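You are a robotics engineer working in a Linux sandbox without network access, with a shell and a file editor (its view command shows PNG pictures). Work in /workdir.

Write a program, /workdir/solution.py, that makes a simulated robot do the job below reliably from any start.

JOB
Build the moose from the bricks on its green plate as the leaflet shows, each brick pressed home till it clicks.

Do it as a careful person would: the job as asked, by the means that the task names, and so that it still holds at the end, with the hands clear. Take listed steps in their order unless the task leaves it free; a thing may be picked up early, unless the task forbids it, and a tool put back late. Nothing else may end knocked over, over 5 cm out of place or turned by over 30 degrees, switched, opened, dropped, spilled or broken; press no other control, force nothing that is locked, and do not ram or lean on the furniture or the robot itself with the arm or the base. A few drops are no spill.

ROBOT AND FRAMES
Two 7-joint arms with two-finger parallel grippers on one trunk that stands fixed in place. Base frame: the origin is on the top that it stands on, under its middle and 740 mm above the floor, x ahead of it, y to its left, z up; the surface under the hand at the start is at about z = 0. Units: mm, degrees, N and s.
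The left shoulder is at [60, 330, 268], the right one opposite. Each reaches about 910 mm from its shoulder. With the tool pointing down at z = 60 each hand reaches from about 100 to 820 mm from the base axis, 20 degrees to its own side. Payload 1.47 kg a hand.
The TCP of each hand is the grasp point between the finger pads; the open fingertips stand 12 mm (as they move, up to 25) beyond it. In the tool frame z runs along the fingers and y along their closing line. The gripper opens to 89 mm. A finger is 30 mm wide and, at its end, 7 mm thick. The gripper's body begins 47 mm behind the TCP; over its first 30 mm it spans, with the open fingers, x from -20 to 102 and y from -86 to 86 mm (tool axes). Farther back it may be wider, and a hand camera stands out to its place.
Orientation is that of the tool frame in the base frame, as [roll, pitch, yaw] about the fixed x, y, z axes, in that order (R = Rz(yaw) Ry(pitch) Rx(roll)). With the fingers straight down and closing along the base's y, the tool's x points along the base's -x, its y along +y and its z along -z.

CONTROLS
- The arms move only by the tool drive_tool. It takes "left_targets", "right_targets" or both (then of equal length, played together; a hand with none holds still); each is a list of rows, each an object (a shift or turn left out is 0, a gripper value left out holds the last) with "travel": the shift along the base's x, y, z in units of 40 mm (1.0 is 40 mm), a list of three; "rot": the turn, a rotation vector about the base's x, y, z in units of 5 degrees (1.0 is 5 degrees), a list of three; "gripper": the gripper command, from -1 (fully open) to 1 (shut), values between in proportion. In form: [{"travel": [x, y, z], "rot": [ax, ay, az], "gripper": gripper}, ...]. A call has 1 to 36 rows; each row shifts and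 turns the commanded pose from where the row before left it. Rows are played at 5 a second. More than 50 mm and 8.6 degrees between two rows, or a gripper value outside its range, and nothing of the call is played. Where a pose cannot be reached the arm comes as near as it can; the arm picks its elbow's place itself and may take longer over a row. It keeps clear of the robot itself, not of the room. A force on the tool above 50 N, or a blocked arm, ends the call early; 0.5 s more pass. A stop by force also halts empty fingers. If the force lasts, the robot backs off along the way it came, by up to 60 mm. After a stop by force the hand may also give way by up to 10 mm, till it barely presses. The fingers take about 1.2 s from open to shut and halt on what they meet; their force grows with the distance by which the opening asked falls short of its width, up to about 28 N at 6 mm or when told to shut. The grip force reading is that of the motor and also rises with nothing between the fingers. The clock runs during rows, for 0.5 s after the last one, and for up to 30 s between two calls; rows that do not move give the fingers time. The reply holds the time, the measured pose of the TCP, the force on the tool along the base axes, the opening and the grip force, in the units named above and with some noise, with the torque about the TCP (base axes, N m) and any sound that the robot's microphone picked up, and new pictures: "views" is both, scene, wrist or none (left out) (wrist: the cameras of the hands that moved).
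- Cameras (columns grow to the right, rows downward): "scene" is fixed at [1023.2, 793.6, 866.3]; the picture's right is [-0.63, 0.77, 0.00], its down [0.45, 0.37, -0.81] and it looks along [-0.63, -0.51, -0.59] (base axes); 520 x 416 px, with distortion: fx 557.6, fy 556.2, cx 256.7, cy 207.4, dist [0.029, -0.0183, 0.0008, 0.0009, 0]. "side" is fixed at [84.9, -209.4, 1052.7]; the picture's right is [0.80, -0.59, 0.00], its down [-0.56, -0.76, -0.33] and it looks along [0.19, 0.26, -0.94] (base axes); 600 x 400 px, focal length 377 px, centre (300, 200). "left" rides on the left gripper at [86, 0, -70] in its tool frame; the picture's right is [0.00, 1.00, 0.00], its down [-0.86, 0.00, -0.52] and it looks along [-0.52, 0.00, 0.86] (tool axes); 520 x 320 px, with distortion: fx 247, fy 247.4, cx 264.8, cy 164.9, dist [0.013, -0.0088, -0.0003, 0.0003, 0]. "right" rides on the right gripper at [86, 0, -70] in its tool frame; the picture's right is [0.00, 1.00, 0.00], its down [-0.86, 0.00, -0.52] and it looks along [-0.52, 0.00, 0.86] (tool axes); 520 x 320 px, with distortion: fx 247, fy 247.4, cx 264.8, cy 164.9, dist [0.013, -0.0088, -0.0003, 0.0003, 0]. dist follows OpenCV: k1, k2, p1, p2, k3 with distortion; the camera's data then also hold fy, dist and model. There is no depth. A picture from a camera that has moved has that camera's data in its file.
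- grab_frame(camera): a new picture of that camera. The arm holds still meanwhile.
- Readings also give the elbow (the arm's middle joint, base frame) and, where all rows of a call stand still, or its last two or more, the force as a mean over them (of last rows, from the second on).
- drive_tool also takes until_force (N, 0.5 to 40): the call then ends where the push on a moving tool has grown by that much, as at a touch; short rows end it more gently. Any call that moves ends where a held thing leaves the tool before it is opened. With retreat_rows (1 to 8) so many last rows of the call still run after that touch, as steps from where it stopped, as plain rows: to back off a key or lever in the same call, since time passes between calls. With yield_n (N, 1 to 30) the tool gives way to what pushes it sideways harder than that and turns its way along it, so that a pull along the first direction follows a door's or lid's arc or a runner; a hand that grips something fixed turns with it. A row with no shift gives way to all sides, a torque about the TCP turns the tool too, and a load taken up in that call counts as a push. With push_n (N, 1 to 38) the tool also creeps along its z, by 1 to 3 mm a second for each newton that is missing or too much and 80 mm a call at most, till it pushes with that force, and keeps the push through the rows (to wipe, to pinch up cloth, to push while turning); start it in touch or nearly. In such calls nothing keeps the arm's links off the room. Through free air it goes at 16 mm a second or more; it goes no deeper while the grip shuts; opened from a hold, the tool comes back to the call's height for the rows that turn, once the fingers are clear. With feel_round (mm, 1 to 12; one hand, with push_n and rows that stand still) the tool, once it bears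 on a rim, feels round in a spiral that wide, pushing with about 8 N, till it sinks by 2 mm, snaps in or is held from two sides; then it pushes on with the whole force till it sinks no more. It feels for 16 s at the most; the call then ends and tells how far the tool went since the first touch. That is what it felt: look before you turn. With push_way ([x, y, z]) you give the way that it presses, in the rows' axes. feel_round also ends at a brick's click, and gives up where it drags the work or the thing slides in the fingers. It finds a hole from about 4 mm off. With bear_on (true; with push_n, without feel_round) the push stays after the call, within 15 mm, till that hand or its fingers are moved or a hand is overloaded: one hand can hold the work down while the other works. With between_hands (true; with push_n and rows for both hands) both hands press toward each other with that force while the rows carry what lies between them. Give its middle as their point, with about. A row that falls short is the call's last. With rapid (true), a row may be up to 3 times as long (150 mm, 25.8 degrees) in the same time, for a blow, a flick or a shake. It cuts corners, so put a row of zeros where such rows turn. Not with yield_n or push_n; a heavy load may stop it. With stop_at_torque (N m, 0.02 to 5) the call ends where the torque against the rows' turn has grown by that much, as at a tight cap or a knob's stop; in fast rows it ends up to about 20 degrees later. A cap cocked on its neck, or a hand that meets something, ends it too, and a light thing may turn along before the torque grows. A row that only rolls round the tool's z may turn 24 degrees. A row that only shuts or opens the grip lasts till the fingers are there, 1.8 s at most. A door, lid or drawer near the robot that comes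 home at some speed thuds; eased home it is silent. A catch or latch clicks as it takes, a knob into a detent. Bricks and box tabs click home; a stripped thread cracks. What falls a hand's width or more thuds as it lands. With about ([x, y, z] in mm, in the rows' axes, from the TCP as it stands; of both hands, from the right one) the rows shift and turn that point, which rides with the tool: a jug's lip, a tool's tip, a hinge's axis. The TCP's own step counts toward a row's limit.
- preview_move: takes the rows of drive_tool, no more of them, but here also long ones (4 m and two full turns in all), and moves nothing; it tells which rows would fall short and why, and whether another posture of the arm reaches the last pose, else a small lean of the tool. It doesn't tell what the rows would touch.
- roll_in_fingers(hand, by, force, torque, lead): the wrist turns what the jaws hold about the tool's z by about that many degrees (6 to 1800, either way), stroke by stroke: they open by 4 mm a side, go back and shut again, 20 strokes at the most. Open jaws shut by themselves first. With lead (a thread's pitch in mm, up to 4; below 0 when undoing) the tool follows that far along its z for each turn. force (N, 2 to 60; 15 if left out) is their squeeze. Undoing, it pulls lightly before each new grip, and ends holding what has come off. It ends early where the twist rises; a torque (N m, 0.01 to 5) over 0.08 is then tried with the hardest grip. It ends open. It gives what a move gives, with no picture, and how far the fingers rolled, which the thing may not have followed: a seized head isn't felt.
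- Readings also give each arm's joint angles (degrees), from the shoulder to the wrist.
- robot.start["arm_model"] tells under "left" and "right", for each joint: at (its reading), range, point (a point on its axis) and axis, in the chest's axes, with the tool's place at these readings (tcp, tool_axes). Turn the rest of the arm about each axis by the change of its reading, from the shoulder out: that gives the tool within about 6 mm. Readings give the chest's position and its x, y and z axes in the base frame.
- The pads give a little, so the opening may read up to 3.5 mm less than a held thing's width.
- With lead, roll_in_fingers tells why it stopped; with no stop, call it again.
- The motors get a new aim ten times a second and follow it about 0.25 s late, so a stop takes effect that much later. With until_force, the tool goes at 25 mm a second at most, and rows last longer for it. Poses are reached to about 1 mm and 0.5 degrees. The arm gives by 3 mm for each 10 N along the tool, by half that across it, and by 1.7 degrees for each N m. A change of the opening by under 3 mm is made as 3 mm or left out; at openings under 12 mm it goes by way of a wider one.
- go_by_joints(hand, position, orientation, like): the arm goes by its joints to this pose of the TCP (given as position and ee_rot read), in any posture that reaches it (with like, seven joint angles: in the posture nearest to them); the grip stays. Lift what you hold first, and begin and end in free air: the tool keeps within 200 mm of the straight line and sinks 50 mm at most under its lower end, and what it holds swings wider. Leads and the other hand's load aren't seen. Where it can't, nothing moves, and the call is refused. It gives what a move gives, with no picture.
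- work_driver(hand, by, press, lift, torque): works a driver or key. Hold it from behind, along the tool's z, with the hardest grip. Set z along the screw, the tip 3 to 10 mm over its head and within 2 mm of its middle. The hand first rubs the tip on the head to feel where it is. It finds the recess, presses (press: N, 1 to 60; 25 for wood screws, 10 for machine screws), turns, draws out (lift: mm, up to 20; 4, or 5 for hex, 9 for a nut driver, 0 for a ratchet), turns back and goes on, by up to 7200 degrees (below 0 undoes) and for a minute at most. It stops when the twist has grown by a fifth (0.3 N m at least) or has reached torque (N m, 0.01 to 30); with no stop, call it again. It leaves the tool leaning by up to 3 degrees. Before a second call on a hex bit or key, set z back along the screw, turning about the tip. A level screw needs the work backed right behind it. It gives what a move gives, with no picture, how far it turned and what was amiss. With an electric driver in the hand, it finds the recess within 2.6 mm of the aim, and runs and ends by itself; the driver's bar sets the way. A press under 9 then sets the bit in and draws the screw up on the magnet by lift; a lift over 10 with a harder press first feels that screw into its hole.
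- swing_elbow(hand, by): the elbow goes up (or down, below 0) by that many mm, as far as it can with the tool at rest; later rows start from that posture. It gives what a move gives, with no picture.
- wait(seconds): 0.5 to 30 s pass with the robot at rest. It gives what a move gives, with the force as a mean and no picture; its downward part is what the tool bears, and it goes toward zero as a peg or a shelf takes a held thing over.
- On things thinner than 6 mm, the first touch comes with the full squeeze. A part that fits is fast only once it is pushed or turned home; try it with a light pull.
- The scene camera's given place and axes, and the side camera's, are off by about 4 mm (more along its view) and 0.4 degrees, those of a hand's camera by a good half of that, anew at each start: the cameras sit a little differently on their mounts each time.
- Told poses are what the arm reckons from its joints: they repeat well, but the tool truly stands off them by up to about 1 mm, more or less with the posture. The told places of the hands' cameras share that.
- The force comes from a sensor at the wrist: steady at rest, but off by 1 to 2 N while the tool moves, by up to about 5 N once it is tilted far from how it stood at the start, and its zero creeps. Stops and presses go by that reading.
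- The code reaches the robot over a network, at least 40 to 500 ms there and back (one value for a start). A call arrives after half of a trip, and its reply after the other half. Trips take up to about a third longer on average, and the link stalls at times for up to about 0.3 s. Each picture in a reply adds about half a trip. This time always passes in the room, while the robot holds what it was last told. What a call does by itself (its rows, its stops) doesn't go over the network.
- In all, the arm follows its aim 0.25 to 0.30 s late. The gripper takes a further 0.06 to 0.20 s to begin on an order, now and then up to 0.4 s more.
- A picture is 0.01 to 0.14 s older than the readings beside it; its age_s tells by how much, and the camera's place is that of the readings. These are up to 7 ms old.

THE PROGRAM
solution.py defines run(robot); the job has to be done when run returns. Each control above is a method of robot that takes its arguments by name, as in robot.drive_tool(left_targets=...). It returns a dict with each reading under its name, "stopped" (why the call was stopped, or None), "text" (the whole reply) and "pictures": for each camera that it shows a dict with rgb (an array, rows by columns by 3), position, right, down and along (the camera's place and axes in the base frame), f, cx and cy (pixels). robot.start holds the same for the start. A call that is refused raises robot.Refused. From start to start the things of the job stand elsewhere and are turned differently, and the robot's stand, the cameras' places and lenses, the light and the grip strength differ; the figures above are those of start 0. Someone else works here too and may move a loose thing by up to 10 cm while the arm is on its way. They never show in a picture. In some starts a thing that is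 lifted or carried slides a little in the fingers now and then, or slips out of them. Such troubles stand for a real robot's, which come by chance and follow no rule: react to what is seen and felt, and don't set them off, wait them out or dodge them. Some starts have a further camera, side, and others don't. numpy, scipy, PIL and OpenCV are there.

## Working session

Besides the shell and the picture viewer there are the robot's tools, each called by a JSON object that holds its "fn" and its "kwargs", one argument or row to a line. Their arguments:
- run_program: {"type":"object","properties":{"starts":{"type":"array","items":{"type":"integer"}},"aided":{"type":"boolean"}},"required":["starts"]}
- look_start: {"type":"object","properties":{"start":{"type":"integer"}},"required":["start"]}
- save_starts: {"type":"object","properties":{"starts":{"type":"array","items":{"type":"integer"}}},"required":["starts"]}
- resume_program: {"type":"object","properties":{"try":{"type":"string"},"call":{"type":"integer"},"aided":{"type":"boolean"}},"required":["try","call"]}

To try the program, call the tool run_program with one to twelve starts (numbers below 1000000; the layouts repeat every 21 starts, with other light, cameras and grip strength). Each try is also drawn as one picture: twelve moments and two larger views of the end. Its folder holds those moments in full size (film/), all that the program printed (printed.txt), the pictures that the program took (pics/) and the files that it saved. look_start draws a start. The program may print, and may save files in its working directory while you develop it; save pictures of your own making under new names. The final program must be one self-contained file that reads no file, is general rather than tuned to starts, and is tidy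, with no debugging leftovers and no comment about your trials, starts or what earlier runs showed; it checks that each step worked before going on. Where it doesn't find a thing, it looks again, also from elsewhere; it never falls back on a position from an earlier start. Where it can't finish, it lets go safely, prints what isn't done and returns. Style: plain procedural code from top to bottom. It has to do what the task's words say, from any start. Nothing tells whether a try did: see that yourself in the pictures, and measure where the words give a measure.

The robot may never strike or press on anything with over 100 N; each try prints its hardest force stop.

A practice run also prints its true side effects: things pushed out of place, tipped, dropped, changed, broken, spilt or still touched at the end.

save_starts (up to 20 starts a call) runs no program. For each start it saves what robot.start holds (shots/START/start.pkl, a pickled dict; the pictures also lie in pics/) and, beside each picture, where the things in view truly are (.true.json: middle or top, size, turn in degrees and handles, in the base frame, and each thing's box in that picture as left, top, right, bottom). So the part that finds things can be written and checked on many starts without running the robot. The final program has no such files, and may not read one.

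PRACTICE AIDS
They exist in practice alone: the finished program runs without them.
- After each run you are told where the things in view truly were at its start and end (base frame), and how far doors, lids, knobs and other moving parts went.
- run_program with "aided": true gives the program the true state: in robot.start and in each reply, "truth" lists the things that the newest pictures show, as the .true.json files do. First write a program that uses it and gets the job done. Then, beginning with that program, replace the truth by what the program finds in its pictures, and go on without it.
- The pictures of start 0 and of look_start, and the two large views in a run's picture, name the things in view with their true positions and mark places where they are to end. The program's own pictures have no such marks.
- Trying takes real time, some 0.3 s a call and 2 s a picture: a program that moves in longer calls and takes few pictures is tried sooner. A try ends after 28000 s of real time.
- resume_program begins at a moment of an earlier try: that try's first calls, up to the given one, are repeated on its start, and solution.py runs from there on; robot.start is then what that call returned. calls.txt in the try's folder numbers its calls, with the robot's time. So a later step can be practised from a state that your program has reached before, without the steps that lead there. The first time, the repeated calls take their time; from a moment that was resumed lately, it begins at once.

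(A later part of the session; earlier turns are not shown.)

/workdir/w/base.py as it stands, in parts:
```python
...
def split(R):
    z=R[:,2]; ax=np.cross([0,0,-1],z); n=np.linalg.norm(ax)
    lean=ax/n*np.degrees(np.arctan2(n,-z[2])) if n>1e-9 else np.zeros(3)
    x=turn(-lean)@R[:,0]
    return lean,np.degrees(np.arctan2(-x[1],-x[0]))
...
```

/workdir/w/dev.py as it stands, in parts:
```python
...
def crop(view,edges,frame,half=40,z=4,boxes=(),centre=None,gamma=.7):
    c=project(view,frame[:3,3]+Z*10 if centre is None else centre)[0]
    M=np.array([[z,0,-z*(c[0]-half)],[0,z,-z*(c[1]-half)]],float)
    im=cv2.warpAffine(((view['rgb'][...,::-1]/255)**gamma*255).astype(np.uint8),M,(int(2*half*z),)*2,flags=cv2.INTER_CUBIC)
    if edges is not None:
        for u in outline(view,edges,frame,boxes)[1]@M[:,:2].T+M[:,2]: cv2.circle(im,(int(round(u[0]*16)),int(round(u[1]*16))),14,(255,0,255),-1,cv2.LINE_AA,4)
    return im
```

{"fn": "run_program", "kwargs": {
  "starts": [126,127,128,129,130,131,132,133,134,135,136,137]
}}

```text
start 126: the program ran to its end; ended at 969 s after 671 calls; force stops 0; side effects: none; picture: runs/028_start126/film.png
truly, at the start (base frame, mm): green base plate middle [164.0, -139.0, 12.0], turned 114.0 degrees; grey two-by-two brick middle [115.0, 194.0, 12.0], turned -123.0 degrees; grey two-by-two brick middle [182.0, -285.0, 16.0], turned 92.0 degrees; white two-by-two brick middle [454.0, -123.0, 21.0], turned -107.0 degrees; brown two-by-two brick middle [392.0, 45.0, 21.0], turned -43.0 degrees; brown two-by-two brick middle [284.0, -112.0, 21.0], turned 165.0 degrees; white two-by-two brick middle [386.0, 280.0, 21.0], turned -167.0 degrees; brown two-by-six brick middle [277.0, 375.0, 21.0], turned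 78.0 degrees; yellow two-by-two brick middle [292.0, 483.0, 18.0], turned 90.0 degrees; brown two-by-three brick middle [255.0, 147.0, 21.0], turned -25.0 degrees; brown two-by-four brick middle [244.0, 44.0, 21.0], turned 6.0 degrees; brown two-by-two sloped brick middle [378.0, 333.0, 21.0], turned -118.0 degrees; brown two-by-four brick middle [430.0, -225.0, 21.0], turned -75.0 degrees; brown two-by-two brick middle [93.0, 89.0, 12.0], turned -154.0 degrees; black two-by-three sloped brick middle [376.0, -303.0, 21.0], turned -34.0 degrees; beige two-by-six building plate middle [277.0, -341.0, 14.0], turned -25.0 degrees
truly, at the end (base frame, mm): green base plate middle [353.0, -47.0, 14.0], turned 138.0 degrees; grey two-by-two brick middle [307.0, -27.0, 27.0], turned -42.0 degrees; grey two-by-two brick middle [355.0, -70.0, 27.0], turned 48.0 degrees; white two-by-two brick middle [422.0, -66.0, 46.0], turned -132.0 degrees; brown two-by-two brick middle [307.0, -27.0, 46.0], turned -42.0 degrees; brown two-by-two brick middle [355.0, -70.0, 46.0], turned 138.0 degrees; white two-by-two brick middle [422.0, -66.0, 27.0], turned -132.0 degrees; brown two-by-six brick middle [331.0, -49.0, 66.0], turned -42.0 degrees; yellow two-by-two brick middle [422.0, -66.0, 66.0], turned -42.0 degrees; brown two-by-three brick middle [313.0, -33.0, 85.0], turned -42.0 degrees; brown two-by-four brick middle [355.0, -70.0, 85.0], turned -42.0 degrees; brown two-by-two sloped brick middle [331.0, -49.0, 104.0], turned 138.0 degrees; brown two-by-four brick middle [367.0, -80.0, 104.0], turned -42.0 degrees; brown two-by-two brick middle [355.0, -70.0, 123.0], turned 138.0 degrees; black two-by-three sloped brick middle [385.0, -96.0, 123.0], turned -42.0 degrees; beige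 two-by-six building plate middle [355.0, -70.0, 136.0], turned 48.0 degrees

start 127: the program ran to its end; ended at 1178 s after 735 calls; force stops 0; side effects: none; picture: runs/028_start127/film.png
truly, at the start (base frame, mm): green base plate middle [298.0, -123.0, 14.0], turned 91.0 degrees; grey two-by-two brick middle [177.0, -73.0, 21.0], turned 151.0 degrees; grey two-by-two brick middle [90.0, -233.0, 12.0], turned 123.0 degrees; white two-by-two brick middle [374.0, -299.0, 21.0], turned -4.0 degrees; brown two-by-two brick middle [361.0, 37.0, 21.0], turned -26.0 degrees; brown two-by-two brick middle [164.0, -400.0, 21.0], turned -169.0 degrees; white two-by-two brick middle [352.0, 124.0, 21.0], turned -2.0 degrees; brown two-by-six brick middle [221.0, 155.0, 21.0], turned -159.0 degrees; yellow two-by-two brick middle [32.0, 121.0, 12.0], turned -68.0 degrees; brown two-by-three brick middle [136.0, 197.0, 17.0], turned 93.0 degrees; brown two-by-four brick middle [-14.0, -211.0, 12.0], turned -87.0 degrees; brown two-by-two sloped brick middle [361.0, 185.0, 21.0], turned 54.0 degrees; brown two-by-four brick middle [340.0, -372.0, 21.0], turned 150.0 degrees; brown two-by-two brick middle [242.0, 7.0, 21.0], turned -38.0 degrees; black two-by-three sloped brick middle [313.0, -524.0, 21.0], turned -124.0 degrees; beige two-by-six building plate middle [212.0, -508.0, 14.0], turned -58.0 degrees
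truly, at the end (base frame, mm): green base plate middle [288.0, -123.0, 14.0], turned 93.0 degrees; grey two-by-two brick middle [306.0, -170.0, 27.0], turned 93.0 degrees; grey two-by-two brick middle [303.0, -106.0, 27.0], turned -177.0 degrees; white two-by-two brick middle [252.0, -61.0, 27.0], turned 3.0 degrees; brown two-by-two brick middle [306.0, -170.0, 46.0], turned -87.0 degrees; brown two-by-two brick middle [302.0, -106.0, 123.0], turned -177.0 degrees; white two-by-two brick middle [252.0, -61.0, 46.0], turned 3.0 degrees; brown two-by-six brick middle [304.0, -138.0, 66.0], turned -87.0 degrees; yellow two-by-two brick middle [252.0, -61.0, 66.0], turned -87.0 degrees; brown two-by-three brick middle [305.0, -162.0, 85.0], turned 93.0 degrees; brown two-by-four brick middle [303.0, -106.0, 85.0], turned -87.0 degrees; brown two-by-two sloped brick middle [304.0, -138.0, 104.0], turned -87.0 degrees; brown two-by-four brick middle [302.0, -90.0, 104.0], turned -87.0 degrees; brown two-by-two brick middle [303.0, -106.0, 46.0], turned -87.0 degrees; black two-by-three sloped brick middle [300.0, -66.0, 123.0], turned 93.0 degrees; beige two-by-six building plate middle [302.0, -106.0, 136.0], turned 3.0 degrees

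start 128: the program ran to its end; ended at 1400 s after 742 calls; force stops 0; side effects: none; picture: runs/028_start128/film.png
truly, at the start (base frame, mm): green base plate middle [302.0, 25.0, 14.0], turned 93.0 degrees; grey two-by-two brick middle [78.0, 169.0, 12.0], turned 41.0 degrees; grey two-by-two brick middle [256.0, -126.0, 21.0], turned -10.0 degrees; white two-by-two brick middle [459.0, -75.0, 21.0], turned -116.0 degrees; brown two-by-two brick middle [400.0, -130.0, 21.0], turned 115.0 degrees; brown two-by-two brick middle [209.0, -236.0, 21.0], turned -130.0 degrees; white two-by-two brick middle [455.0, 324.0, 21.0], turned 4.0 degrees; brown two-by-six brick middle [328.0, 310.0, 21.0], turned 48.0 degrees; yellow two-by-two brick middle [207.0, 4.0, 21.0], turned -3.0 degrees; brown two-by-three brick middle [313.0, 425.0, 18.0], turned 72.0 degrees; brown two-by-four brick middle [160.0, -73.0, 12.0], turned -107.0 degrees; brown two-by-two sloped brick middle [403.0, 307.0, 21.0], turned 101.0 degrees; brown two-by-four brick middle [378.0, -251.0, 21.0], turned -69.0 degrees; brown two-by-two brick middle [233.0, 359.0, 21.0], turned 61.0 degrees; black two-by-three sloped brick middle [372.0, -423.0, 21.0], turned 169.0 degrees; beige two-by-six building plate middle [237.0, -350.0, 14.0], turned 102.0 degrees
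truly, at the end (base frame, mm): green base plate middle [289.0, 24.0, 14.0], turned 94.0 degrees; grey two-by-two brick middle [304.0, 41.0, 27.0], turned 4.0 degrees; grey two-by-two brick middle [309.0, -22.0, 27.0], turned 4.0 degrees; white two-by-two brick middle [253.0, 86.0, 46.0], turned -86.0 degrees; brown two-by-two brick middle [309.0, -22.0, 46.0], turned 94.0 degrees; brown two-by-two brick middle [304.0, 41.0, 46.0], turned -176.0 degrees; white two-by-two brick middle [253.0, 86.0, 27.0], turned -86.0 degrees; brown two-by-six brick middle [306.0, 9.0, 66.0], turned -86.0 degrees; yellow two-by-two brick middle [253.0, 86.0, 66.0], turned 4.0 degrees; brown two-by-three brick middle [308.0, -14.0, 85.0], turned 94.0 degrees; brown two-by-four brick middle [304.0, 41.0, 85.0], turned -86.0 degrees; brown two-by-two sloped brick middle [306.0, 10.0, 104.0], turned -86.0 degrees; brown two-by-four brick middle [303.0, 57.0, 104.0], turned -86.0 degrees; brown two-by-two brick middle [304.0, 42.0, 123.0], turned 4.0 degrees; black two-by-three sloped brick middle [301.0, 81.0, 123.0], turned 94.0 degrees; beige two-by-six building plate middle [304.0, 42.0, 136.0], turned 4.0 degrees

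start 129: the program ran to its end; ended at 1193 s after 688 calls; force stops 0; side effects: none; picture: runs/028_start129/film.png
truly, at the start (base frame, mm): green base plate middle [348.0, 127.0, 14.0], turned 91.0 degrees; grey two-by-two brick middle [187.0, 520.0, 17.0], turned -178.0 degrees; grey two-by-two brick middle [115.0, 142.0, 12.0], turned -136.0 degrees; white two-by-two brick middle [359.0, -34.0, 21.0], turned -77.0 degrees; brown two-by-two brick middle [452.0, 27.0, 21.0], turned -52.0 degrees; brown two-by-two brick middle [256.0, 129.0, 21.0], turned 170.0 degrees; white two-by-two brick middle [440.0, 523.0, 21.0], turned 93.0 degrees; brown two-by-six brick middle [291.0, 426.0, 21.0], turned 59.0 degrees; yellow two-by-two brick middle [214.0, 407.0, 21.0], turned 91.0 degrees; brown two-by-three brick middle [344.0, 333.0, 21.0], turned -11.0 degrees; brown two-by-four brick middle [153.0, 16.0, 12.0], turned -31.0 degrees; brown two-by-two sloped brick middle [384.0, 557.0, 21.0], turned 64.0 degrees; brown two-by-four brick middle [395.0, -106.0, 21.0], turned 29.0 degrees; brown two-by-two brick middle [187.0, 202.0, 17.0], turned -122.0 degrees; black two-by-three sloped brick middle [451.0, -187.0, 21.0], turned 100.0 degrees; beige two-by-six building plate middle [335.0, -262.0, 14.0], turned -179.0 degrees
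truly, at the end (base frame, mm): green base plate middle [344.0, 130.0, 14.0], turned 92.0 degrees; grey two-by-two brick middle [360.0, 147.0, 27.0], turned -88.0 degrees; grey two-by-two brick middle [362.0, 83.0, 27.0], turned -178.0 degrees; white two-by-two brick middle [310.0, 193.0, 27.0], turned -88.0 degrees; brown two-by-two brick middle [362.0, 83.0, 46.0], turned -88.0 degrees; brown two-by-two brick middle [360.0, 147.0, 46.0], turned -178.0 degrees; white two-by-two brick middle [310.0, 193.0, 46.0], turned 2.0 degrees; brown two-by-six brick middle [361.0, 115.0, 66.0], turned -88.0 degrees; yellow two-by-two brick middle [310.0, 193.0, 66.0], turned 92.0 degrees; brown two-by-three brick middle [362.0, 91.0, 85.0], turned -88.0 degrees; brown two-by-four brick middle [360.0, 147.0, 85.0], turned -88.0 degrees; brown two-by-two sloped brick middle [361.0, 115.0, 104.0], turned -88.0 degrees; brown two-by-four brick middle [359.0, 163.0, 104.0], turned 92.0 degrees; brown two-by-two brick middle [360.0, 147.0, 123.0], turned -88.0 degrees; black two-by-three sloped brick middle [358.0, 187.0, 123.0], turned 92.0 degrees; beige two-by-six building plate middle [360.0, 147.0, 136.0], turned -178.0 degrees

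start 130: the program ran to its end; ended at 1229 s after 840 calls; force stops 0; side effects: none; picture: runs/028_start130/film.png
truly, at the start (base frame, mm): green base plate middle [318.0, 68.0, 14.0], turned 169.0 degrees; grey two-by-two brick middle [92.0, 63.0, 12.0], turned -124.0 degrees; grey two-by-two brick middle [163.0, 142.0, 12.0], turned 98.0 degrees; white two-by-two brick middle [408.0, -107.0, 21.0], turned 45.0 degrees; brown two-by-two brick middle [357.0, 213.0, 21.0], turned -90.0 degrees; brown two-by-two brick middle [145.0, -45.0, 12.0], turned -127.0 degrees; white two-by-two brick middle [435.0, 402.0, 21.0], turned 35.0 degrees; brown two-by-six brick middle [296.0, 374.0, 21.0], turned -89.0 degrees; yellow two-by-two brick middle [226.0, 347.0, 21.0], turned 35.0 degrees; brown two-by-three brick middle [226.0, 206.0, 21.0], turned 162.0 degrees; brown two-by-four brick middle [135.0, -203.0, 12.0], turned -94.0 degrees; brown two-by-two sloped brick middle [357.0, 338.0, 21.0], turned -175.0 degrees; brown two-by-four brick middle [405.0, -208.0, 21.0], turned -144.0 degrees; brown two-by-two brick middle [139.0, 200.0, 12.0], turned 39.0 degrees; black two-by-three sloped brick middle [376.0, -310.0, 21.0], turned -78.0 degrees; beige two-by-six building plate middle [300.0, -381.0, 14.0], turned 105.0 degrees
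truly, at the end (base frame, mm): green base plate middle [317.0, 70.0, 14.0], turned 170.0 degrees; grey two-by-two brick middle [367.0, 78.0, 27.0], turned 170.0 degrees; grey two-by-two brick middle [304.0, 89.0, 27.0], turned 80.0 degrees; white two-by-two brick middle [249.0, 50.0, 27.0], turned 80.0 degrees; brown two-by-two brick middle [367.0, 78.0, 46.0], turned -100.0 degrees; brown two-by-two brick middle [304.0, 89.0, 46.0], turned -100.0 degrees; white two-by-two brick middle [249.0, 50.0, 46.0], turned -10.0 degrees; brown two-by-six brick middle [336.0, 83.0, 66.0], turned 170.0 degrees; yellow two-by-two brick middle [249.0, 50.0, 66.0], turned -10.0 degrees; brown two-by-three brick middle [359.0, 79.0, 85.0], turned 170.0 degrees; brown two-by-four brick middle [288.0, 91.0, 104.0], turned -10.0 degrees; brown two-by-two sloped brick middle [336.0, 83.0, 104.0], turned -10.0 degrees; brown two-by-four brick middle [304.0, 89.0, 85.0], turned 170.0 degrees; brown two-by-two brick middle [304.0, 88.0, 123.0], turned 80.0 degrees; black two-by-three sloped brick middle [265.0, 96.0, 123.0], turned 170.0 degrees; beige two-by-six building plate middle [304.0, 88.0, 136.0], turned -100.0 degrees

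start 131: the program ran to its end; ended at 953 s after 642 calls; force stops 0; side effects: none; picture: runs/028_start131/film.png
truly, at the start (base frame, mm): green base plate middle [310.0, -84.0, 14.0], turned -178.0 degrees; grey two-by-two brick middle [104.0, 48.0, 12.0], turned -39.0 degrees; grey two-by-two brick middle [186.0, -357.0, 17.0], turned -101.0 degrees; white two-by-two brick middle [357.0, -191.0, 21.0], turned 147.0 degrees; brown two-by-two brick middle [446.0, -113.0, 21.0], turned 166.0 degrees; brown two-by-two brick middle [251.0, 1.0, 21.0], turned -161.0 degrees; white two-by-two brick middle [374.0, 182.0, 21.0], turned -18.0 degrees; brown two-by-six brick middle [15.0, 220.0, 12.0], turned 135.0 degrees; yellow two-by-two brick middle [145.0, -10.0, 12.0], turned 165.0 degrees; brown two-by-three brick middle [324.0, 53.0, 21.0], turned 53.0 degrees; brown two-by-four brick middle [118.0, -182.0, 12.0], turned 137.0 degrees; brown two-by-two sloped brick middle [395.0, 347.0, 21.0], turned -73.0 degrees; brown two-by-four brick middle [429.0, -341.0, 21.0], turned 43.0 degrees; brown two-by-two brick middle [277.0, 137.0, 21.0], turned -91.0 degrees; black two-by-three sloped brick middle [373.0, -435.0, 21.0], turned -159.0 degrees; beige two-by-six building plate middle [288.0, -415.0, 14.0], turned 91.0 degrees
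truly, at the end (base frame, mm): green base plate middle [305.0, -88.0, 14.0], turned -177.0 degrees; grey two-by-two brick middle [352.0, -69.0, 27.0], turned -87.0 degrees; grey two-by-two brick middle [288.0, -73.0, 27.0], turned -87.0 degrees; white two-by-two brick middle [242.0, -123.0, 27.0], turned -177.0 degrees; brown two-by-two brick middle [352.0, -69.0, 46.0], turned -177.0 degrees; brown two-by-two brick middle [288.0, -73.0, 46.0], turned -177.0 degrees; white two-by-two brick middle [242.0, -123.0, 46.0], turned -87.0 degrees; brown two-by-six brick middle [320.0, -71.0, 66.0], turned 3.0 degrees; yellow two-by-two brick middle [242.0, -123.0, 66.0], turned -177.0 degrees; brown two-by-three brick middle [344.0, -70.0, 85.0], turned 3.0 degrees; brown two-by-four brick middle [272.0, -73.0, 104.0], turned -177.0 degrees; brown two-by-two sloped brick middle [320.0, -71.0, 104.0], turned 3.0 degrees; brown two-by-four brick middle [288.0, -73.0, 85.0], turned 3.0 degrees; brown two-by-two brick middle [288.0, -73.0, 123.0], turned -87.0 degrees; black two-by-three sloped brick middle [248.0, -75.0, 123.0], turned -177.0 degrees; beige two-by-six building plate middle [288.0, -73.0, 136.0], turned -87.0 degrees

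start 132: the program ran to its end; ended at 1177 s after 742 calls; force stops 0; side effects: none; picture: runs/028_start132/film.png
truly, at the start (base frame, mm): green base plate middle [347.0, -143.0, 14.0], turned 91.0 degrees; grey two-by-two brick middle [327.0, -13.0, 21.0], turned -159.0 degrees; grey two-by-two brick middle [233.0, -443.0, 21.0], turned 125.0 degrees; white two-by-two brick middle [446.0, -262.0, 21.0], turned 73.0 degrees; brown two-by-two brick middle [416.0, 7.0, 21.0], turned 113.0 degrees; brown two-by-two brick middle [154.0, -308.0, 12.0], turned 109.0 degrees; white two-by-two brick middle [386.0, 147.0, 21.0], turned 154.0 degrees; brown two-by-six brick middle [164.0, 147.0, 17.0], turned 172.0 degrees; yellow two-by-two brick middle [183.0, 14.0, 16.0], turned -164.0 degrees; brown two-by-three brick middle [248.0, -32.0, 21.0], turned -10.0 degrees; brown two-by-four brick middle [127.0, -151.0, 12.0], turned -22.0 degrees; brown two-by-two sloped brick middle [446.0, 220.0, 21.0], turned -8.0 degrees; brown two-by-four brick middle [435.0, -456.0, 21.0], turned -89.0 degrees; brown two-by-two brick middle [296.0, 102.0, 21.0], turned -62.0 degrees; black two-by-three sloped brick middle [368.0, -427.0, 21.0], turned 170.0 degrees; beige two-by-six building plate middle [256.0, -535.0, 14.0], turned 40.0 degrees
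truly, at the end (base frame, mm): green base plate middle [351.0, -140.0, 14.0], turned 92.0 degrees; grey two-by-two brick middle [369.0, -187.0, 27.0], turned -178.0 degrees; grey two-by-two brick middle [366.0, -123.0, 27.0], turned -178.0 degrees; white two-by-two brick middle [316.0, -77.0, 27.0], turned 92.0 degrees; brown two-by-two brick middle [369.0, -187.0, 46.0], turned 92.0 degrees; brown two-by-two brick middle [366.0, -123.0, 123.0], turned 92.0 degrees; white two-by-two brick middle [316.0, -77.0, 46.0], turned 92.0 degrees; brown two-by-six brick middle [368.0, -155.0, 66.0], turned 92.0 degrees; yellow two-by-two brick middle [316.0, -77.0, 66.0], turned -178.0 degrees; brown two-by-three brick middle [369.0, -179.0, 85.0], turned 92.0 degrees; brown two-by-four brick middle [366.0, -107.0, 104.0], turned -88.0 degrees; brown two-by-two sloped brick middle [368.0, -155.0, 104.0], turned -88.0 degrees; brown two-by-four brick middle [366.0, -123.0, 85.0], turned 92.0 degrees; brown two-by-two brick middle [366.0, -123.0, 46.0], turned -88.0 degrees; black two-by-three sloped brick middle [364.0, -83.0, 123.0], turned 93.0 degrees; beige two-by-six building plate middle [366.0, -123.0, 136.0], turned -178.0 degrees

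start 133: the program ran to its end; ended at 1155 s after 697 calls; force stops 0; side effects: none; picture: runs/028_start133/film.png
truly, at the start (base frame, mm): green base plate middle [348.0, 27.0, 14.0], turned 91.0 degrees; grey two-by-two brick middle [253.0, -69.0, 21.0], turned 126.0 degrees; grey two-by-two brick middle [244.0, 5.0, 21.0], turned -22.0 degrees; white two-by-two brick middle [435.0, -153.0, 21.0], turned 49.0 degrees; brown two-by-two brick middle [400.0, 149.0, 21.0], turned -160.0 degrees; brown two-by-two brick middle [50.0, -113.0, 12.0], turned 3.0 degrees; white two-by-two brick middle [427.0, 457.0, 21.0], turned -146.0 degrees; brown two-by-six brick middle [180.0, 396.0, 18.0], turned -55.0 degrees; yellow two-by-two brick middle [76.0, 106.0, 12.0], turned 126.0 degrees; brown two-by-three brick middle [293.0, 390.0, 21.0], turned 178.0 degrees; brown two-by-four brick middle [148.0, -251.0, 12.0], turned -15.0 degrees; brown two-by-two sloped brick middle [441.0, 301.0, 21.0], turned -122.0 degrees; brown two-by-four brick middle [358.0, -201.0, 21.0], turned 93.0 degrees; brown two-by-two brick middle [150.0, 150.0, 12.0], turned -140.0 degrees; black two-by-three sloped brick middle [382.0, -305.0, 21.0], turned -119.0 degrees; beige two-by-six building plate middle [150.0, -75.0, 5.0], turned -108.0 degrees
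truly, at the end (base frame, mm): green base plate middle [342.0, 27.0, 14.0], turned 93.0 degrees; grey two-by-two brick middle [361.0, -20.0, 27.0], turned 93.0 degrees; grey two-by-two brick middle [357.0, 44.0, 27.0], turned 3.0 degrees; white two-by-two brick middle [307.0, 89.0, 27.0], turned 93.0 degrees; brown two-by-two brick middle [361.0, -20.0, 46.0], turned -177.0 degrees; brown two-by-two brick middle [357.0, 44.0, 46.0], turned 93.0 degrees; white two-by-two brick middle [307.0, 89.0, 46.0], turned -177.0 degrees; brown two-by-six brick middle [359.0, 12.0, 66.0], turned -87.0 degrees; yellow two-by-two brick middle [307.0, 89.0, 66.0], turned -177.0 degrees; brown two-by-three brick middle [360.0, -12.0, 85.0], turned 93.0 degrees; brown two-by-four brick middle [356.0, 60.0, 104.0], turned 93.0 degrees; brown two-by-two sloped brick middle [359.0, 12.0, 104.0], turned -87.0 degrees; brown two-by-four brick middle [357.0, 44.0, 85.0], turned 93.0 degrees; brown two-by-two brick middle [357.0, 44.0, 123.0], turned -87.0 degrees; black two-by-three sloped brick middle [355.0, 84.0, 123.0], turned 93.0 degrees; beige two-by-six building plate middle [357.0, 44.0, 136.0], turned 3.0 degrees

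start 134: the program ran to its end; ended at 1272 s after 861 calls; force stops 0; side effects: none; picture: runs/028_start134/film.png
truly, at the start (base frame, mm): green base plate middle [348.0, -23.0, 14.0], turned 91.0 degrees; grey two-by-two brick middle [106.0, -108.0, 12.0], turned -64.0 degrees; grey two-by-two brick middle [233.0, -237.0, 21.0], turned 103.0 degrees; white two-by-two brick middle [413.0, -189.0, 21.0], turned -11.0 degrees; brown two-by-two brick middle [432.0, -11.0, 21.0], turned 31.0 degrees; brown two-by-two brick middle [136.0, -174.0, 12.0], turned -51.0 degrees; white two-by-two brick middle [400.0, 410.0, 21.0], turned 2.0 degrees; brown two-by-six brick middle [261.0, 278.0, 21.0], turned 38.0 degrees; yellow two-by-two brick middle [132.0, 176.0, 12.0], turned -73.0 degrees; brown two-by-three brick middle [50.0, 177.0, 12.0], turned -9.0 degrees; brown two-by-four brick middle [230.0, -68.0, 21.0], turned 80.0 degrees; brown two-by-two sloped brick middle [455.0, 328.0, 21.0], turned -35.0 degrees; brown two-by-four brick middle [404.0, -420.0, 21.0], turned 135.0 degrees; brown two-by-two brick middle [42.0, 241.0, 12.0], turned 55.0 degrees; black two-by-three sloped brick middle [437.0, -332.0, 21.0], turned 102.0 degrees; beige two-by-six building plate middle [337.0, -344.0, 14.0], turned 172.0 degrees
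truly, at the end (base frame, mm): green base plate middle [339.0, -23.0, 14.0], turned 94.0 degrees; grey two-by-two brick middle [358.0, -70.0, 27.0], turned -86.0 degrees; grey two-by-two brick middle [354.0, -6.0, 27.0], turned 94.0 degrees; white two-by-two brick middle [303.0, 38.0, 27.0], turned 4.0 degrees; brown two-by-two brick middle [359.0, -70.0, 46.0], turned 4.0 degrees; brown two-by-two brick middle [354.0, -6.0, 46.0], turned -86.0 degrees; white two-by-two brick middle [303.0, 38.0, 46.0], turned -176.0 degrees; brown two-by-six brick middle [356.0, -38.0, 66.0], turned -86.0 degrees; yellow two-by-two brick middle [303.0, 38.0, 66.0], turned -86.0 degrees; brown two-by-three brick middle [358.0, -62.0, 85.0], turned -86.0 degrees; brown two-by-four brick middle [354.0, -6.0, 85.0], turned 94.0 degrees; brown two-by-two sloped brick middle [356.0, -38.0, 104.0], turned -86.0 degrees; brown two-by-four brick middle [353.0, 10.0, 104.0], turned -86.0 degrees; brown two-by-two brick middle [354.0, -6.0, 123.0], turned -176.0 degrees; black two-by-three sloped brick middle [352.0, 34.0, 123.0], turned 94.0 degrees; beige two-by-six building plate middle [354.0, -6.0, 136.0], turned -176.0 degrees

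start 135: the program ran to its end; ended at 1154 s after 740 calls; force stops 0; side effects: none; picture: runs/028_start135/film.png
truly, at the start (base frame, mm): green base plate middle [348.0, -73.0, 14.0], turned 91.0 degrees; grey two-by-two brick middle [217.0, -161.0, 21.0], turned 74.0 degrees; grey two-by-two brick middle [32.0, -221.0, 12.0], turned 118.0 degrees; white two-by-two brick middle [435.0, -205.0, 21.0], turned -23.0 degrees; brown two-by-two brick middle [435.0, 81.0, 21.0], turned 51.0 degrees; brown two-by-two brick middle [213.0, -401.0, 21.0], turned -59.0 degrees; white two-by-two brick middle [460.0, 162.0, 21.0], turned 23.0 degrees; brown two-by-six brick middle [272.0, 376.0, 18.0], turned -30.0 degrees; yellow two-by-two brick middle [135.0, -75.0, 12.0], turned 70.0 degrees; brown two-by-three brick middle [253.0, 8.0, 21.0], turned -106.0 degrees; brown two-by-four brick middle [125.0, -201.0, 12.0], turned -57.0 degrees; brown two-by-two sloped brick middle [451.0, 336.0, 21.0], turned 178.0 degrees; brown two-by-four brick middle [371.0, -472.0, 21.0], turned 84.0 degrees; brown two-by-two brick middle [294.0, 73.0, 21.0], turned 176.0 degrees; black two-by-three sloped brick middle [379.0, -315.0, 21.0], turned 120.0 degrees; beige two-by-six building plate middle [344.0, -390.0, 14.0], turned 2.0 degrees
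truly, at the end (base frame, mm): green base plate middle [346.0, -73.0, 14.0], turned 90.0 degrees; grey two-by-two brick middle [362.0, -121.0, 27.0], turned 90.0 degrees; grey two-by-two brick middle [363.0, -57.0, 27.0], turned -90.0 degrees; white two-by-two brick middle [315.0, -9.0, 46.0], turned 0.0 degrees; brown two-by-two brick middle [362.0, -121.0, 46.0], turned 0.0 degrees; white two-by-two brick middle [315.0, -9.0, 27.0], turned 0.0 degrees; brown two-by-six brick middle [362.0, -89.0, 66.0], turned -90.0 degrees; yellow two-by-two brick middle [315.0, -9.0, 66.0], turned 90.0 degrees; brown two-by-three brick middle [362.0, -113.0, 85.0], turned -90.0 degrees; brown two-by-four brick middle [362.0, -41.0, 104.0], turned -90.0 degrees; brown two-by-two sloped brick middle [362.0, -89.0, 104.0], turned -90.0 degrees; brown two-by-four brick middle [362.0, -57.0, 85.0], turned -90.0 degrees; brown two-by-two brick middle [362.0, -57.0, 46.0], turned 180.0 degrees; black two-by-three sloped brick middle [362.0, -17.0, 123.0], turned 90.0 degrees; beige two-by-six building plate middle [362.0, -57.0, 136.0], turned 0.0 degrees; beige two-by-two sloped brick middle [330.0, -57.0, 149.0], turned 0.0 degrees

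start 136: the program ran to its end; ended at 989 s after 690 calls; force stops 0; side effects: none; picture: runs/028_start136/film.png
truly, at the start (base frame, mm): green base plate middle [298.0, -23.0, 14.0], turned 91.0 degrees; grey two-by-two brick middle [205.0, 406.0, 21.0], turned -47.0 degrees; grey two-by-two brick middle [254.0, -392.0, 21.0], turned -137.0 degrees; white two-by-two brick middle [369.0, 106.0, 21.0], turned -56.0 degrees; brown two-by-two brick middle [307.0, 163.0, 21.0], turned -90.0 degrees; brown two-by-two brick middle [152.0, 38.0, 21.0], turned -71.0 degrees; white two-by-two brick middle [365.0, 229.0, 21.0], turned 34.0 degrees; brown two-by-six brick middle [84.0, 132.0, 12.0], turned -113.0 degrees; yellow two-by-two brick middle [255.0, 112.0, 21.0], turned -140.0 degrees; brown two-by-three brick middle [181.0, 120.0, 21.0], turned 173.0 degrees; brown two-by-four brick middle [133.0, -96.0, 16.0], turned 91.0 degrees; brown two-by-two sloped brick middle [408.0, 326.0, 21.0], turned -116.0 degrees; brown two-by-four brick middle [327.0, -307.0, 21.0], turned -129.0 degrees; brown two-by-two brick middle [-11.0, 235.0, 12.0], turned 133.0 degrees; black two-by-three sloped brick middle [404.0, -339.0, 21.0], turned 142.0 degrees; beige two-by-six building plate middle [3.0, -133.0, 5.0], turned -85.0 degrees
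truly, at the end (base frame, mm): green base plate middle [294.0, -18.0, 14.0], turned 94.0 degrees; grey two-by-two brick middle [309.0, -1.0, 27.0], turned -176.0 degrees; grey two-by-two brick middle [314.0, -65.0, 27.0], turned -86.0 degrees; white two-by-two brick middle [258.0, 43.0, 27.0], turned -86.0 degrees; brown two-by-two brick middle [309.0, -1.0, 46.0], turned -86.0 degrees; brown two-by-two brick middle [314.0, -65.0, 46.0], turned -86.0 degrees; white two-by-two brick middle [258.0, 43.0, 46.0], turned 4.0 degrees; brown two-by-six brick middle [311.0, -33.0, 66.0], turned -86.0 degrees; yellow two-by-two brick middle [258.0, 43.0, 66.0], turned -176.0 degrees; brown two-by-three brick middle [313.0, -57.0, 85.0], turned 94.0 degrees; brown two-by-four brick middle [308.0, 15.0, 104.0], turned -86.0 degrees; brown two-by-two sloped brick middle [311.0, -33.0, 104.0], turned -86.0 degrees; brown two-by-four brick middle [309.0, -1.0, 85.0], turned -86.0 degrees; brown two-by-two brick middle [309.0, -1.0, 123.0], turned -86.0 degrees; black two-by-three sloped brick middle [306.0, 39.0, 123.0], turned 94.0 degrees; beige two-by-six building plate middle [309.0, -1.0, 136.0], turned 4.0 degrees

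start 137: the program ran to its end; ended at 1490 s after 922 calls; force stops 0; side effects: none; picture: runs/028_start137/film.png
truly, at the start (base frame, mm): green base plate middle [270.0, 21.0, 14.0], turned -69.0 degrees; grey two-by-two brick middle [61.0, 223.0, 12.0], turned 28.0 degrees; grey two-by-two brick middle [87.0, -153.0, 12.0], turned 61.0 degrees; white two-by-two brick middle [314.0, -232.0, 21.0], turned 150.0 degrees; brown two-by-two brick middle [388.0, -27.0, 21.0], turned -120.0 degrees; brown two-by-two brick middle [198.0, -225.0, 21.0], turned -144.0 degrees; white two-by-two brick middle [345.0, 246.0, 21.0], turned 46.0 degrees; brown two-by-six brick middle [86.0, 33.0, 12.0], turned -89.0 degrees; yellow two-by-two brick middle [22.0, 91.0, 12.0], turned -7.0 degrees; brown two-by-three brick middle [245.0, 420.0, 18.0], turned 150.0 degrees; brown two-by-four brick middle [217.0, -381.0, 21.0], turned 49.0 degrees; brown two-by-two sloped brick middle [311.0, 354.0, 21.0], turned -92.0 degrees; brown two-by-four brick middle [386.0, -246.0, 21.0], turned -176.0 degrees; brown two-by-two brick middle [260.0, 272.0, 21.0], turned -20.0 degrees; black two-by-three sloped brick middle [331.0, -408.0, 21.0], turned 23.0 degrees; beige two-by-six building plate middle [276.0, -303.0, 14.0], turned -164.0 degrees
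truly, at the end (base frame, mm): green base plate middle [268.0, 22.0, 14.0], turned -71.0 degrees; grey two-by-two brick middle [278.0, 43.0, 27.0], turned -70.0 degrees; grey two-by-two brick middle [299.0, -18.0, 27.0], turned 109.0 degrees; white two-by-two brick middle [217.0, 72.0, 46.0], turned -161.0 degrees; brown two-by-two brick middle [299.0, -18.0, 46.0], turned -160.0 degrees; brown two-by-two brick middle [278.0, 43.0, 123.0], turned -160.0 degrees; white two-by-two brick middle [217.0, 72.0, 27.0], turned 19.0 degrees; brown two-by-six brick middle [289.0, 13.0, 66.0], turned 110.0 degrees; yellow two-by-two brick middle [217.0, 72.0, 66.0], turned -71.0 degrees; brown two-by-three brick middle [297.0, -10.0, 85.0], turned 110.0 degrees; brown two-by-four brick middle [272.0, 58.0, 104.0], turned 110.0 degrees; brown two-by-two sloped brick middle [288.0, 13.0, 104.0], turned -71.0 degrees; brown two-by-four brick middle [278.0, 43.0, 85.0], turned -70.0 degrees; brown two-by-two brick middle [278.0, 43.0, 46.0], turned -70.0 degrees; black two-by-three sloped brick middle [264.0, 80.0, 123.0], turned 110.0 degrees; beige two-by-six building plate middle [278.0, 43.0, 136.0], turned -160.0 degrees
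```

```bash
cd /workdir; for d in runs/028_*; do echo "$d: $(cat $d/printed.txt | head -5)"; done; ls runs/028_start135 runs/028_start135/film; tail -5 runs/028_start135/calls.txt; python3 -c "
from PIL import Image
import glob
for f in sorted(glob.glob('runs/028_start135/film/*'))+['runs/028_start135/film.png']: print(f, Image.open(f).size)"
```

```text
runs/028_start126: 
runs/028_start127: 
runs/028_start128: 
runs/028_start129: 
runs/028_start130: 
runs/028_start131: 
runs/028_start132: 
runs/028_start133: 
runs/028_start134: 
runs/028_start135: 
runs/028_start136: 
runs/028_start137: 
runs/028_start135:
calls.txt
film
film.png
pics
printed.txt
solution.py

runs/028_start135/film:
00_0s.png
01_40s.png
02_78s.png
03_114s.png
04_197s.png
05_277s.png
06_385s.png
07_532s.png
08_732s.png
09_857s.png
10_1001s.png
11_1154s.png
736 1146.3 s drive_tool
737 1147.5 s drive_tool
738 1147.8 s preview_move
739 1152.3 s drive_tool
740 1153.7 s go_by_joints
runs/028_start135/film/00_0s.png (640, 400)
runs/028_start135/film/01_40s.png (640, 400)
runs/028_start135/film/02_78s.png (640, 400)
runs/028_start135/film/03_114s.png (640, 400)
runs/028_start135/film/04_197s.png (640, 400)
runs/028_start135/film/05_277s.png (640, 400)
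runs/028_start135/film/06_385s.png (640, 400)
runs/028_start135/film/07_532s.png (640, 400)
runs/028_start135/film/08_732s.png (640, 400)
runs/028_start135/film/09_857s.png (640, 400)
runs/028_start135/film/10_1001s.png (640, 400)
runs/028_start135/film/11_1154s.png (640, 400)
runs/028_start135/film.png (1280, 1000)
```

View /workdir/runs/028_start135/film.png

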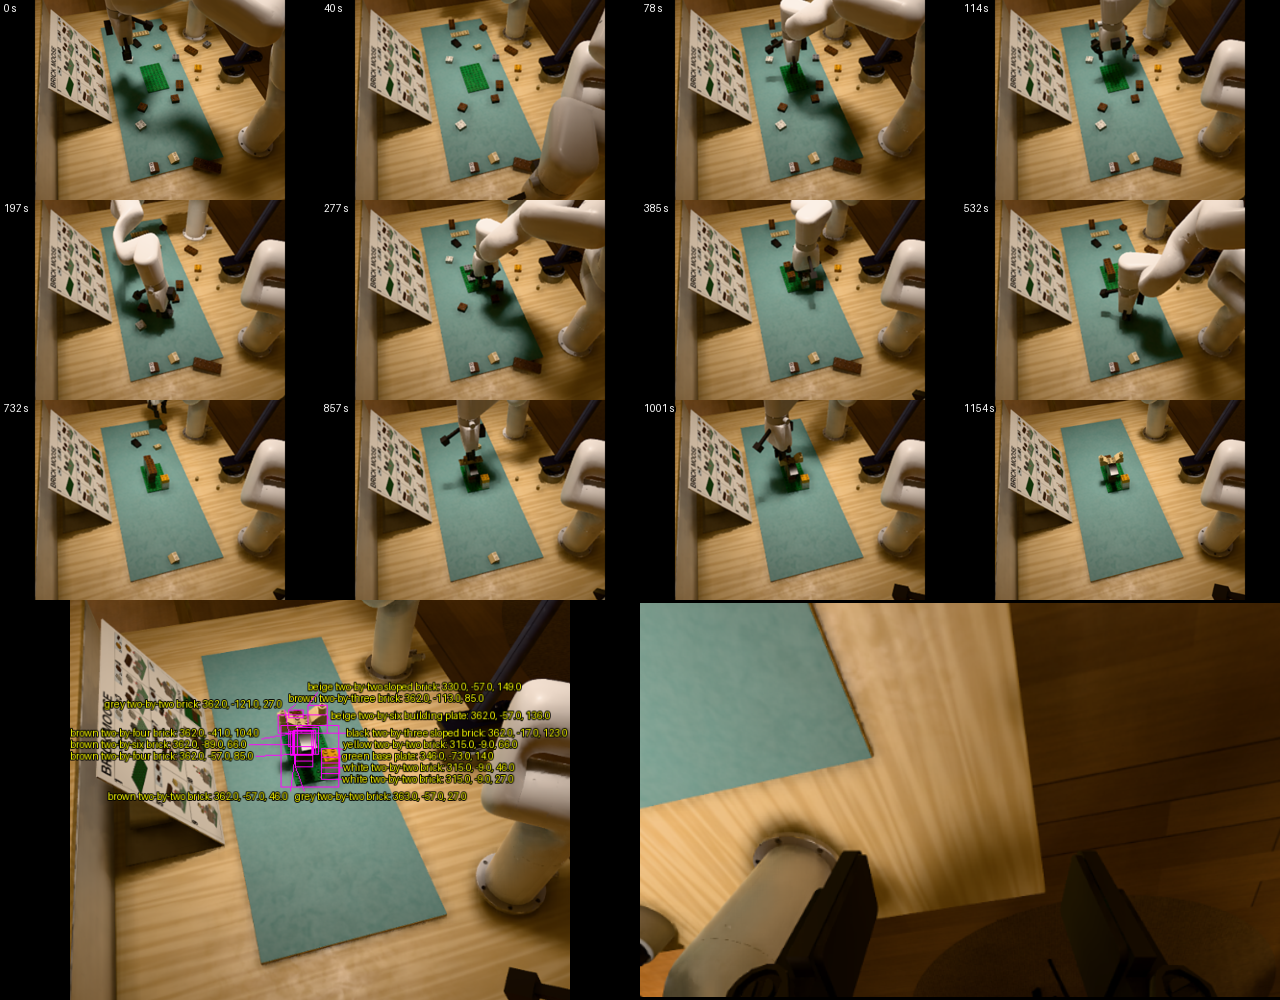

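```bash
cd /workdir; cat > w/ends.py <<'E'
import sys,glob
from PIL import Image, ImageDraw
import numpy as np
ds=sorted(glob.glob('runs/%s_*'%sys.argv[1]))
W=Image.new('RGB',(4*420,3*320)); V=Image.new('RGB',(4*420,3*320))
for k,d in enumerate(ds):
    p=sorted(glob.glob(d+'/pics/*.png'),key=lambda s:int(s.split('/')[-1].split('_')[0]))
    im=Image.open(p[-1]).convert('RGB').crop((50,0,470,320)); ImageDraw.Draw(im).text((4,4),d[-3:]+' '+p[-1].split('/')[-1],fill='red')
    W.paste(im,(k%4*420,k//4*320))
    f=Image.open(sorted(glob.glob(d+'/film/*'))[-1]).convert('RGB')
    a=np.array(f).astype(int); m=(a[...,1]>1.6*a[...,0])&(a[...,1]>1.6*a[...,2])&(a[...,1]>30)
    y,x=np.median(np.argwhere(m),0)
    im=f.crop((int(x-63),int(y-60),int(x+63),int(y+36))).resize((420,320),Image.LANCZOS); ImageDraw.Draw(im).text((4,4),d[-3:],fill='red')
    V.paste(im,(k%4*420,k//4*320))
W.save('w/ends_wrist_%s.png'%sys.argv[1]); V.save('w/ends_scene_%s.png'%sys.argv[1])
E
python3 w/ends.py 028; ls runs/028_start135/pics | wc -l; ls runs/028_start135/pics | tail -3
```

```text
214
769_right.png
782_right.json
782_right.png
```

View /workdir/w/ends_scene_028.png

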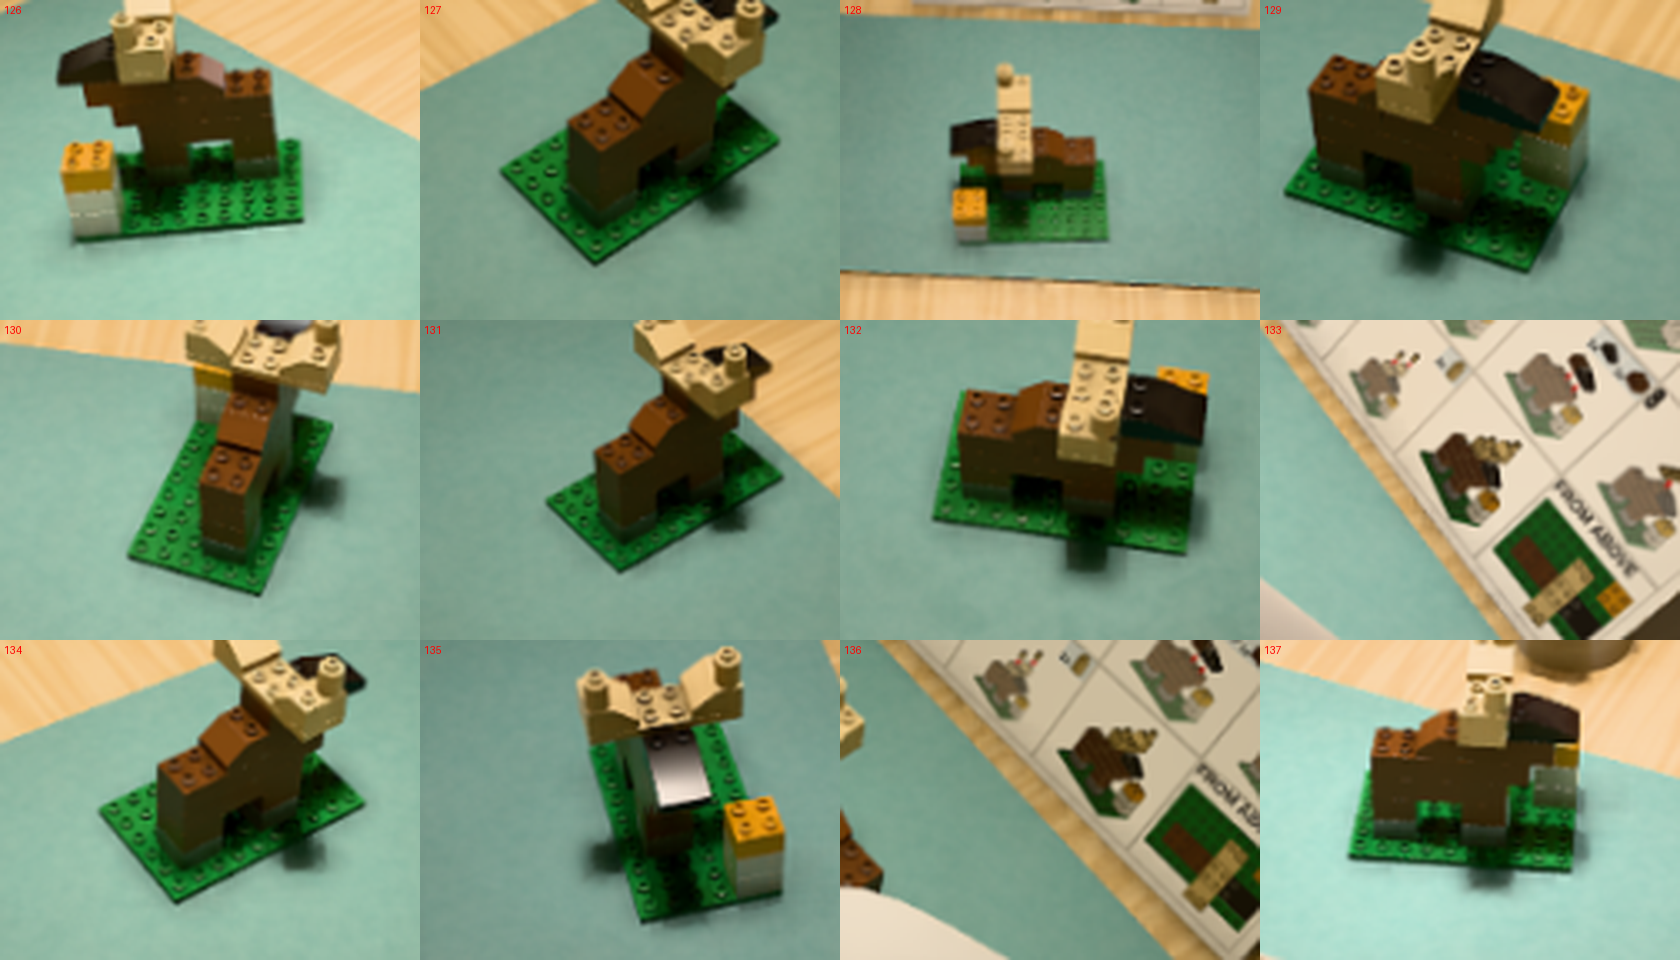

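View /workdir/w/ends_wrist_028.png

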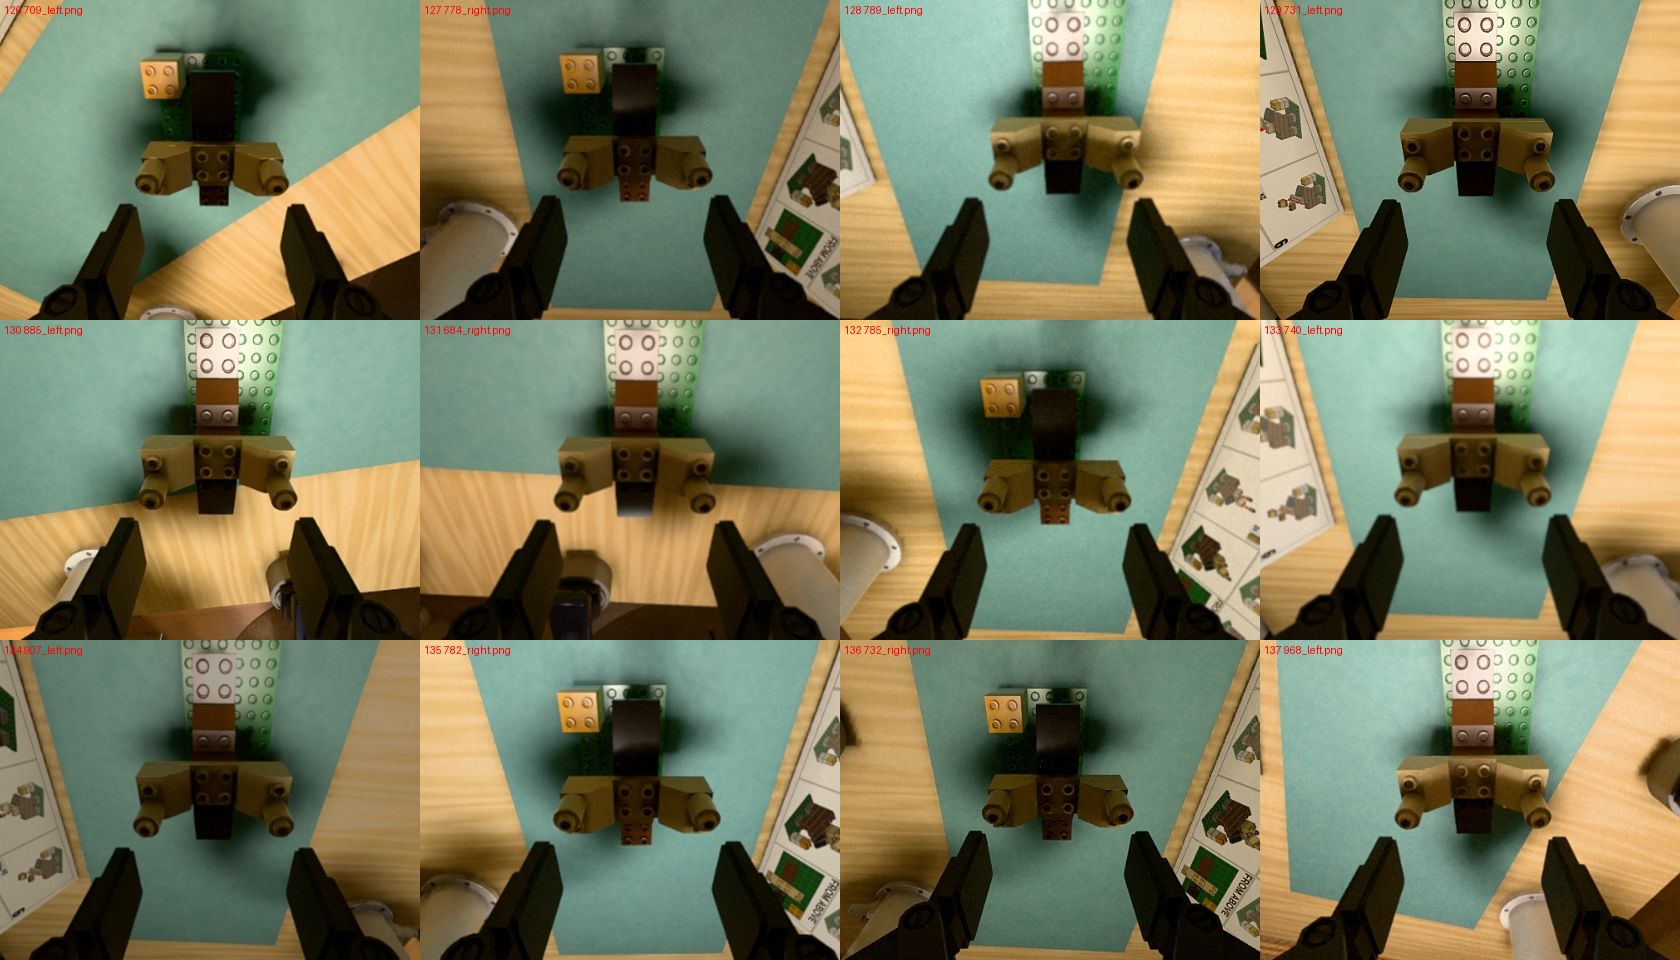

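```bash
cd /workdir; cat > w/ends2.py <<'E'
import sys,glob
from PIL import Image, ImageDraw
ds=sorted(glob.glob('runs/%s_*'%sys.argv[1]))
V=Image.new('RGB',(4*500,3*400))
for k,d in enumerate(ds):
    f=Image.open(sorted(glob.glob(d+'/film/*'))[-1]).convert('RGB').crop((70,0,570,400)); ImageDraw.Draw(f).text((4,4),d[-3:],fill='red')
    V.paste(f,(k%4*500,k//4*400))
V.save('w/ends_scene_%s.png'%sys.argv[1])
E
python3 w/ends2.py 028; for d in runs/028_*; do echo "== $d"; grep -v -E "^[0-9]+ [0-9.]+ s [a-z_]+$" $d/calls.txt | sed -E 's/^[0-9]+ [0-9.]+ s //' | cut -c1-110 | sed -E 's/[0-9.]+/N/g' | sort | uniq -c | sort -rn | head -6; done
```

```text
== runs/028_start126
== runs/028_start127
== runs/028_start128
== runs/028_start129
== runs/028_start130
== runs/028_start131
== runs/028_start132
== runs/028_start133
== runs/028_start134
== runs/028_start135
== runs/028_start136
== runs/028_start137
```

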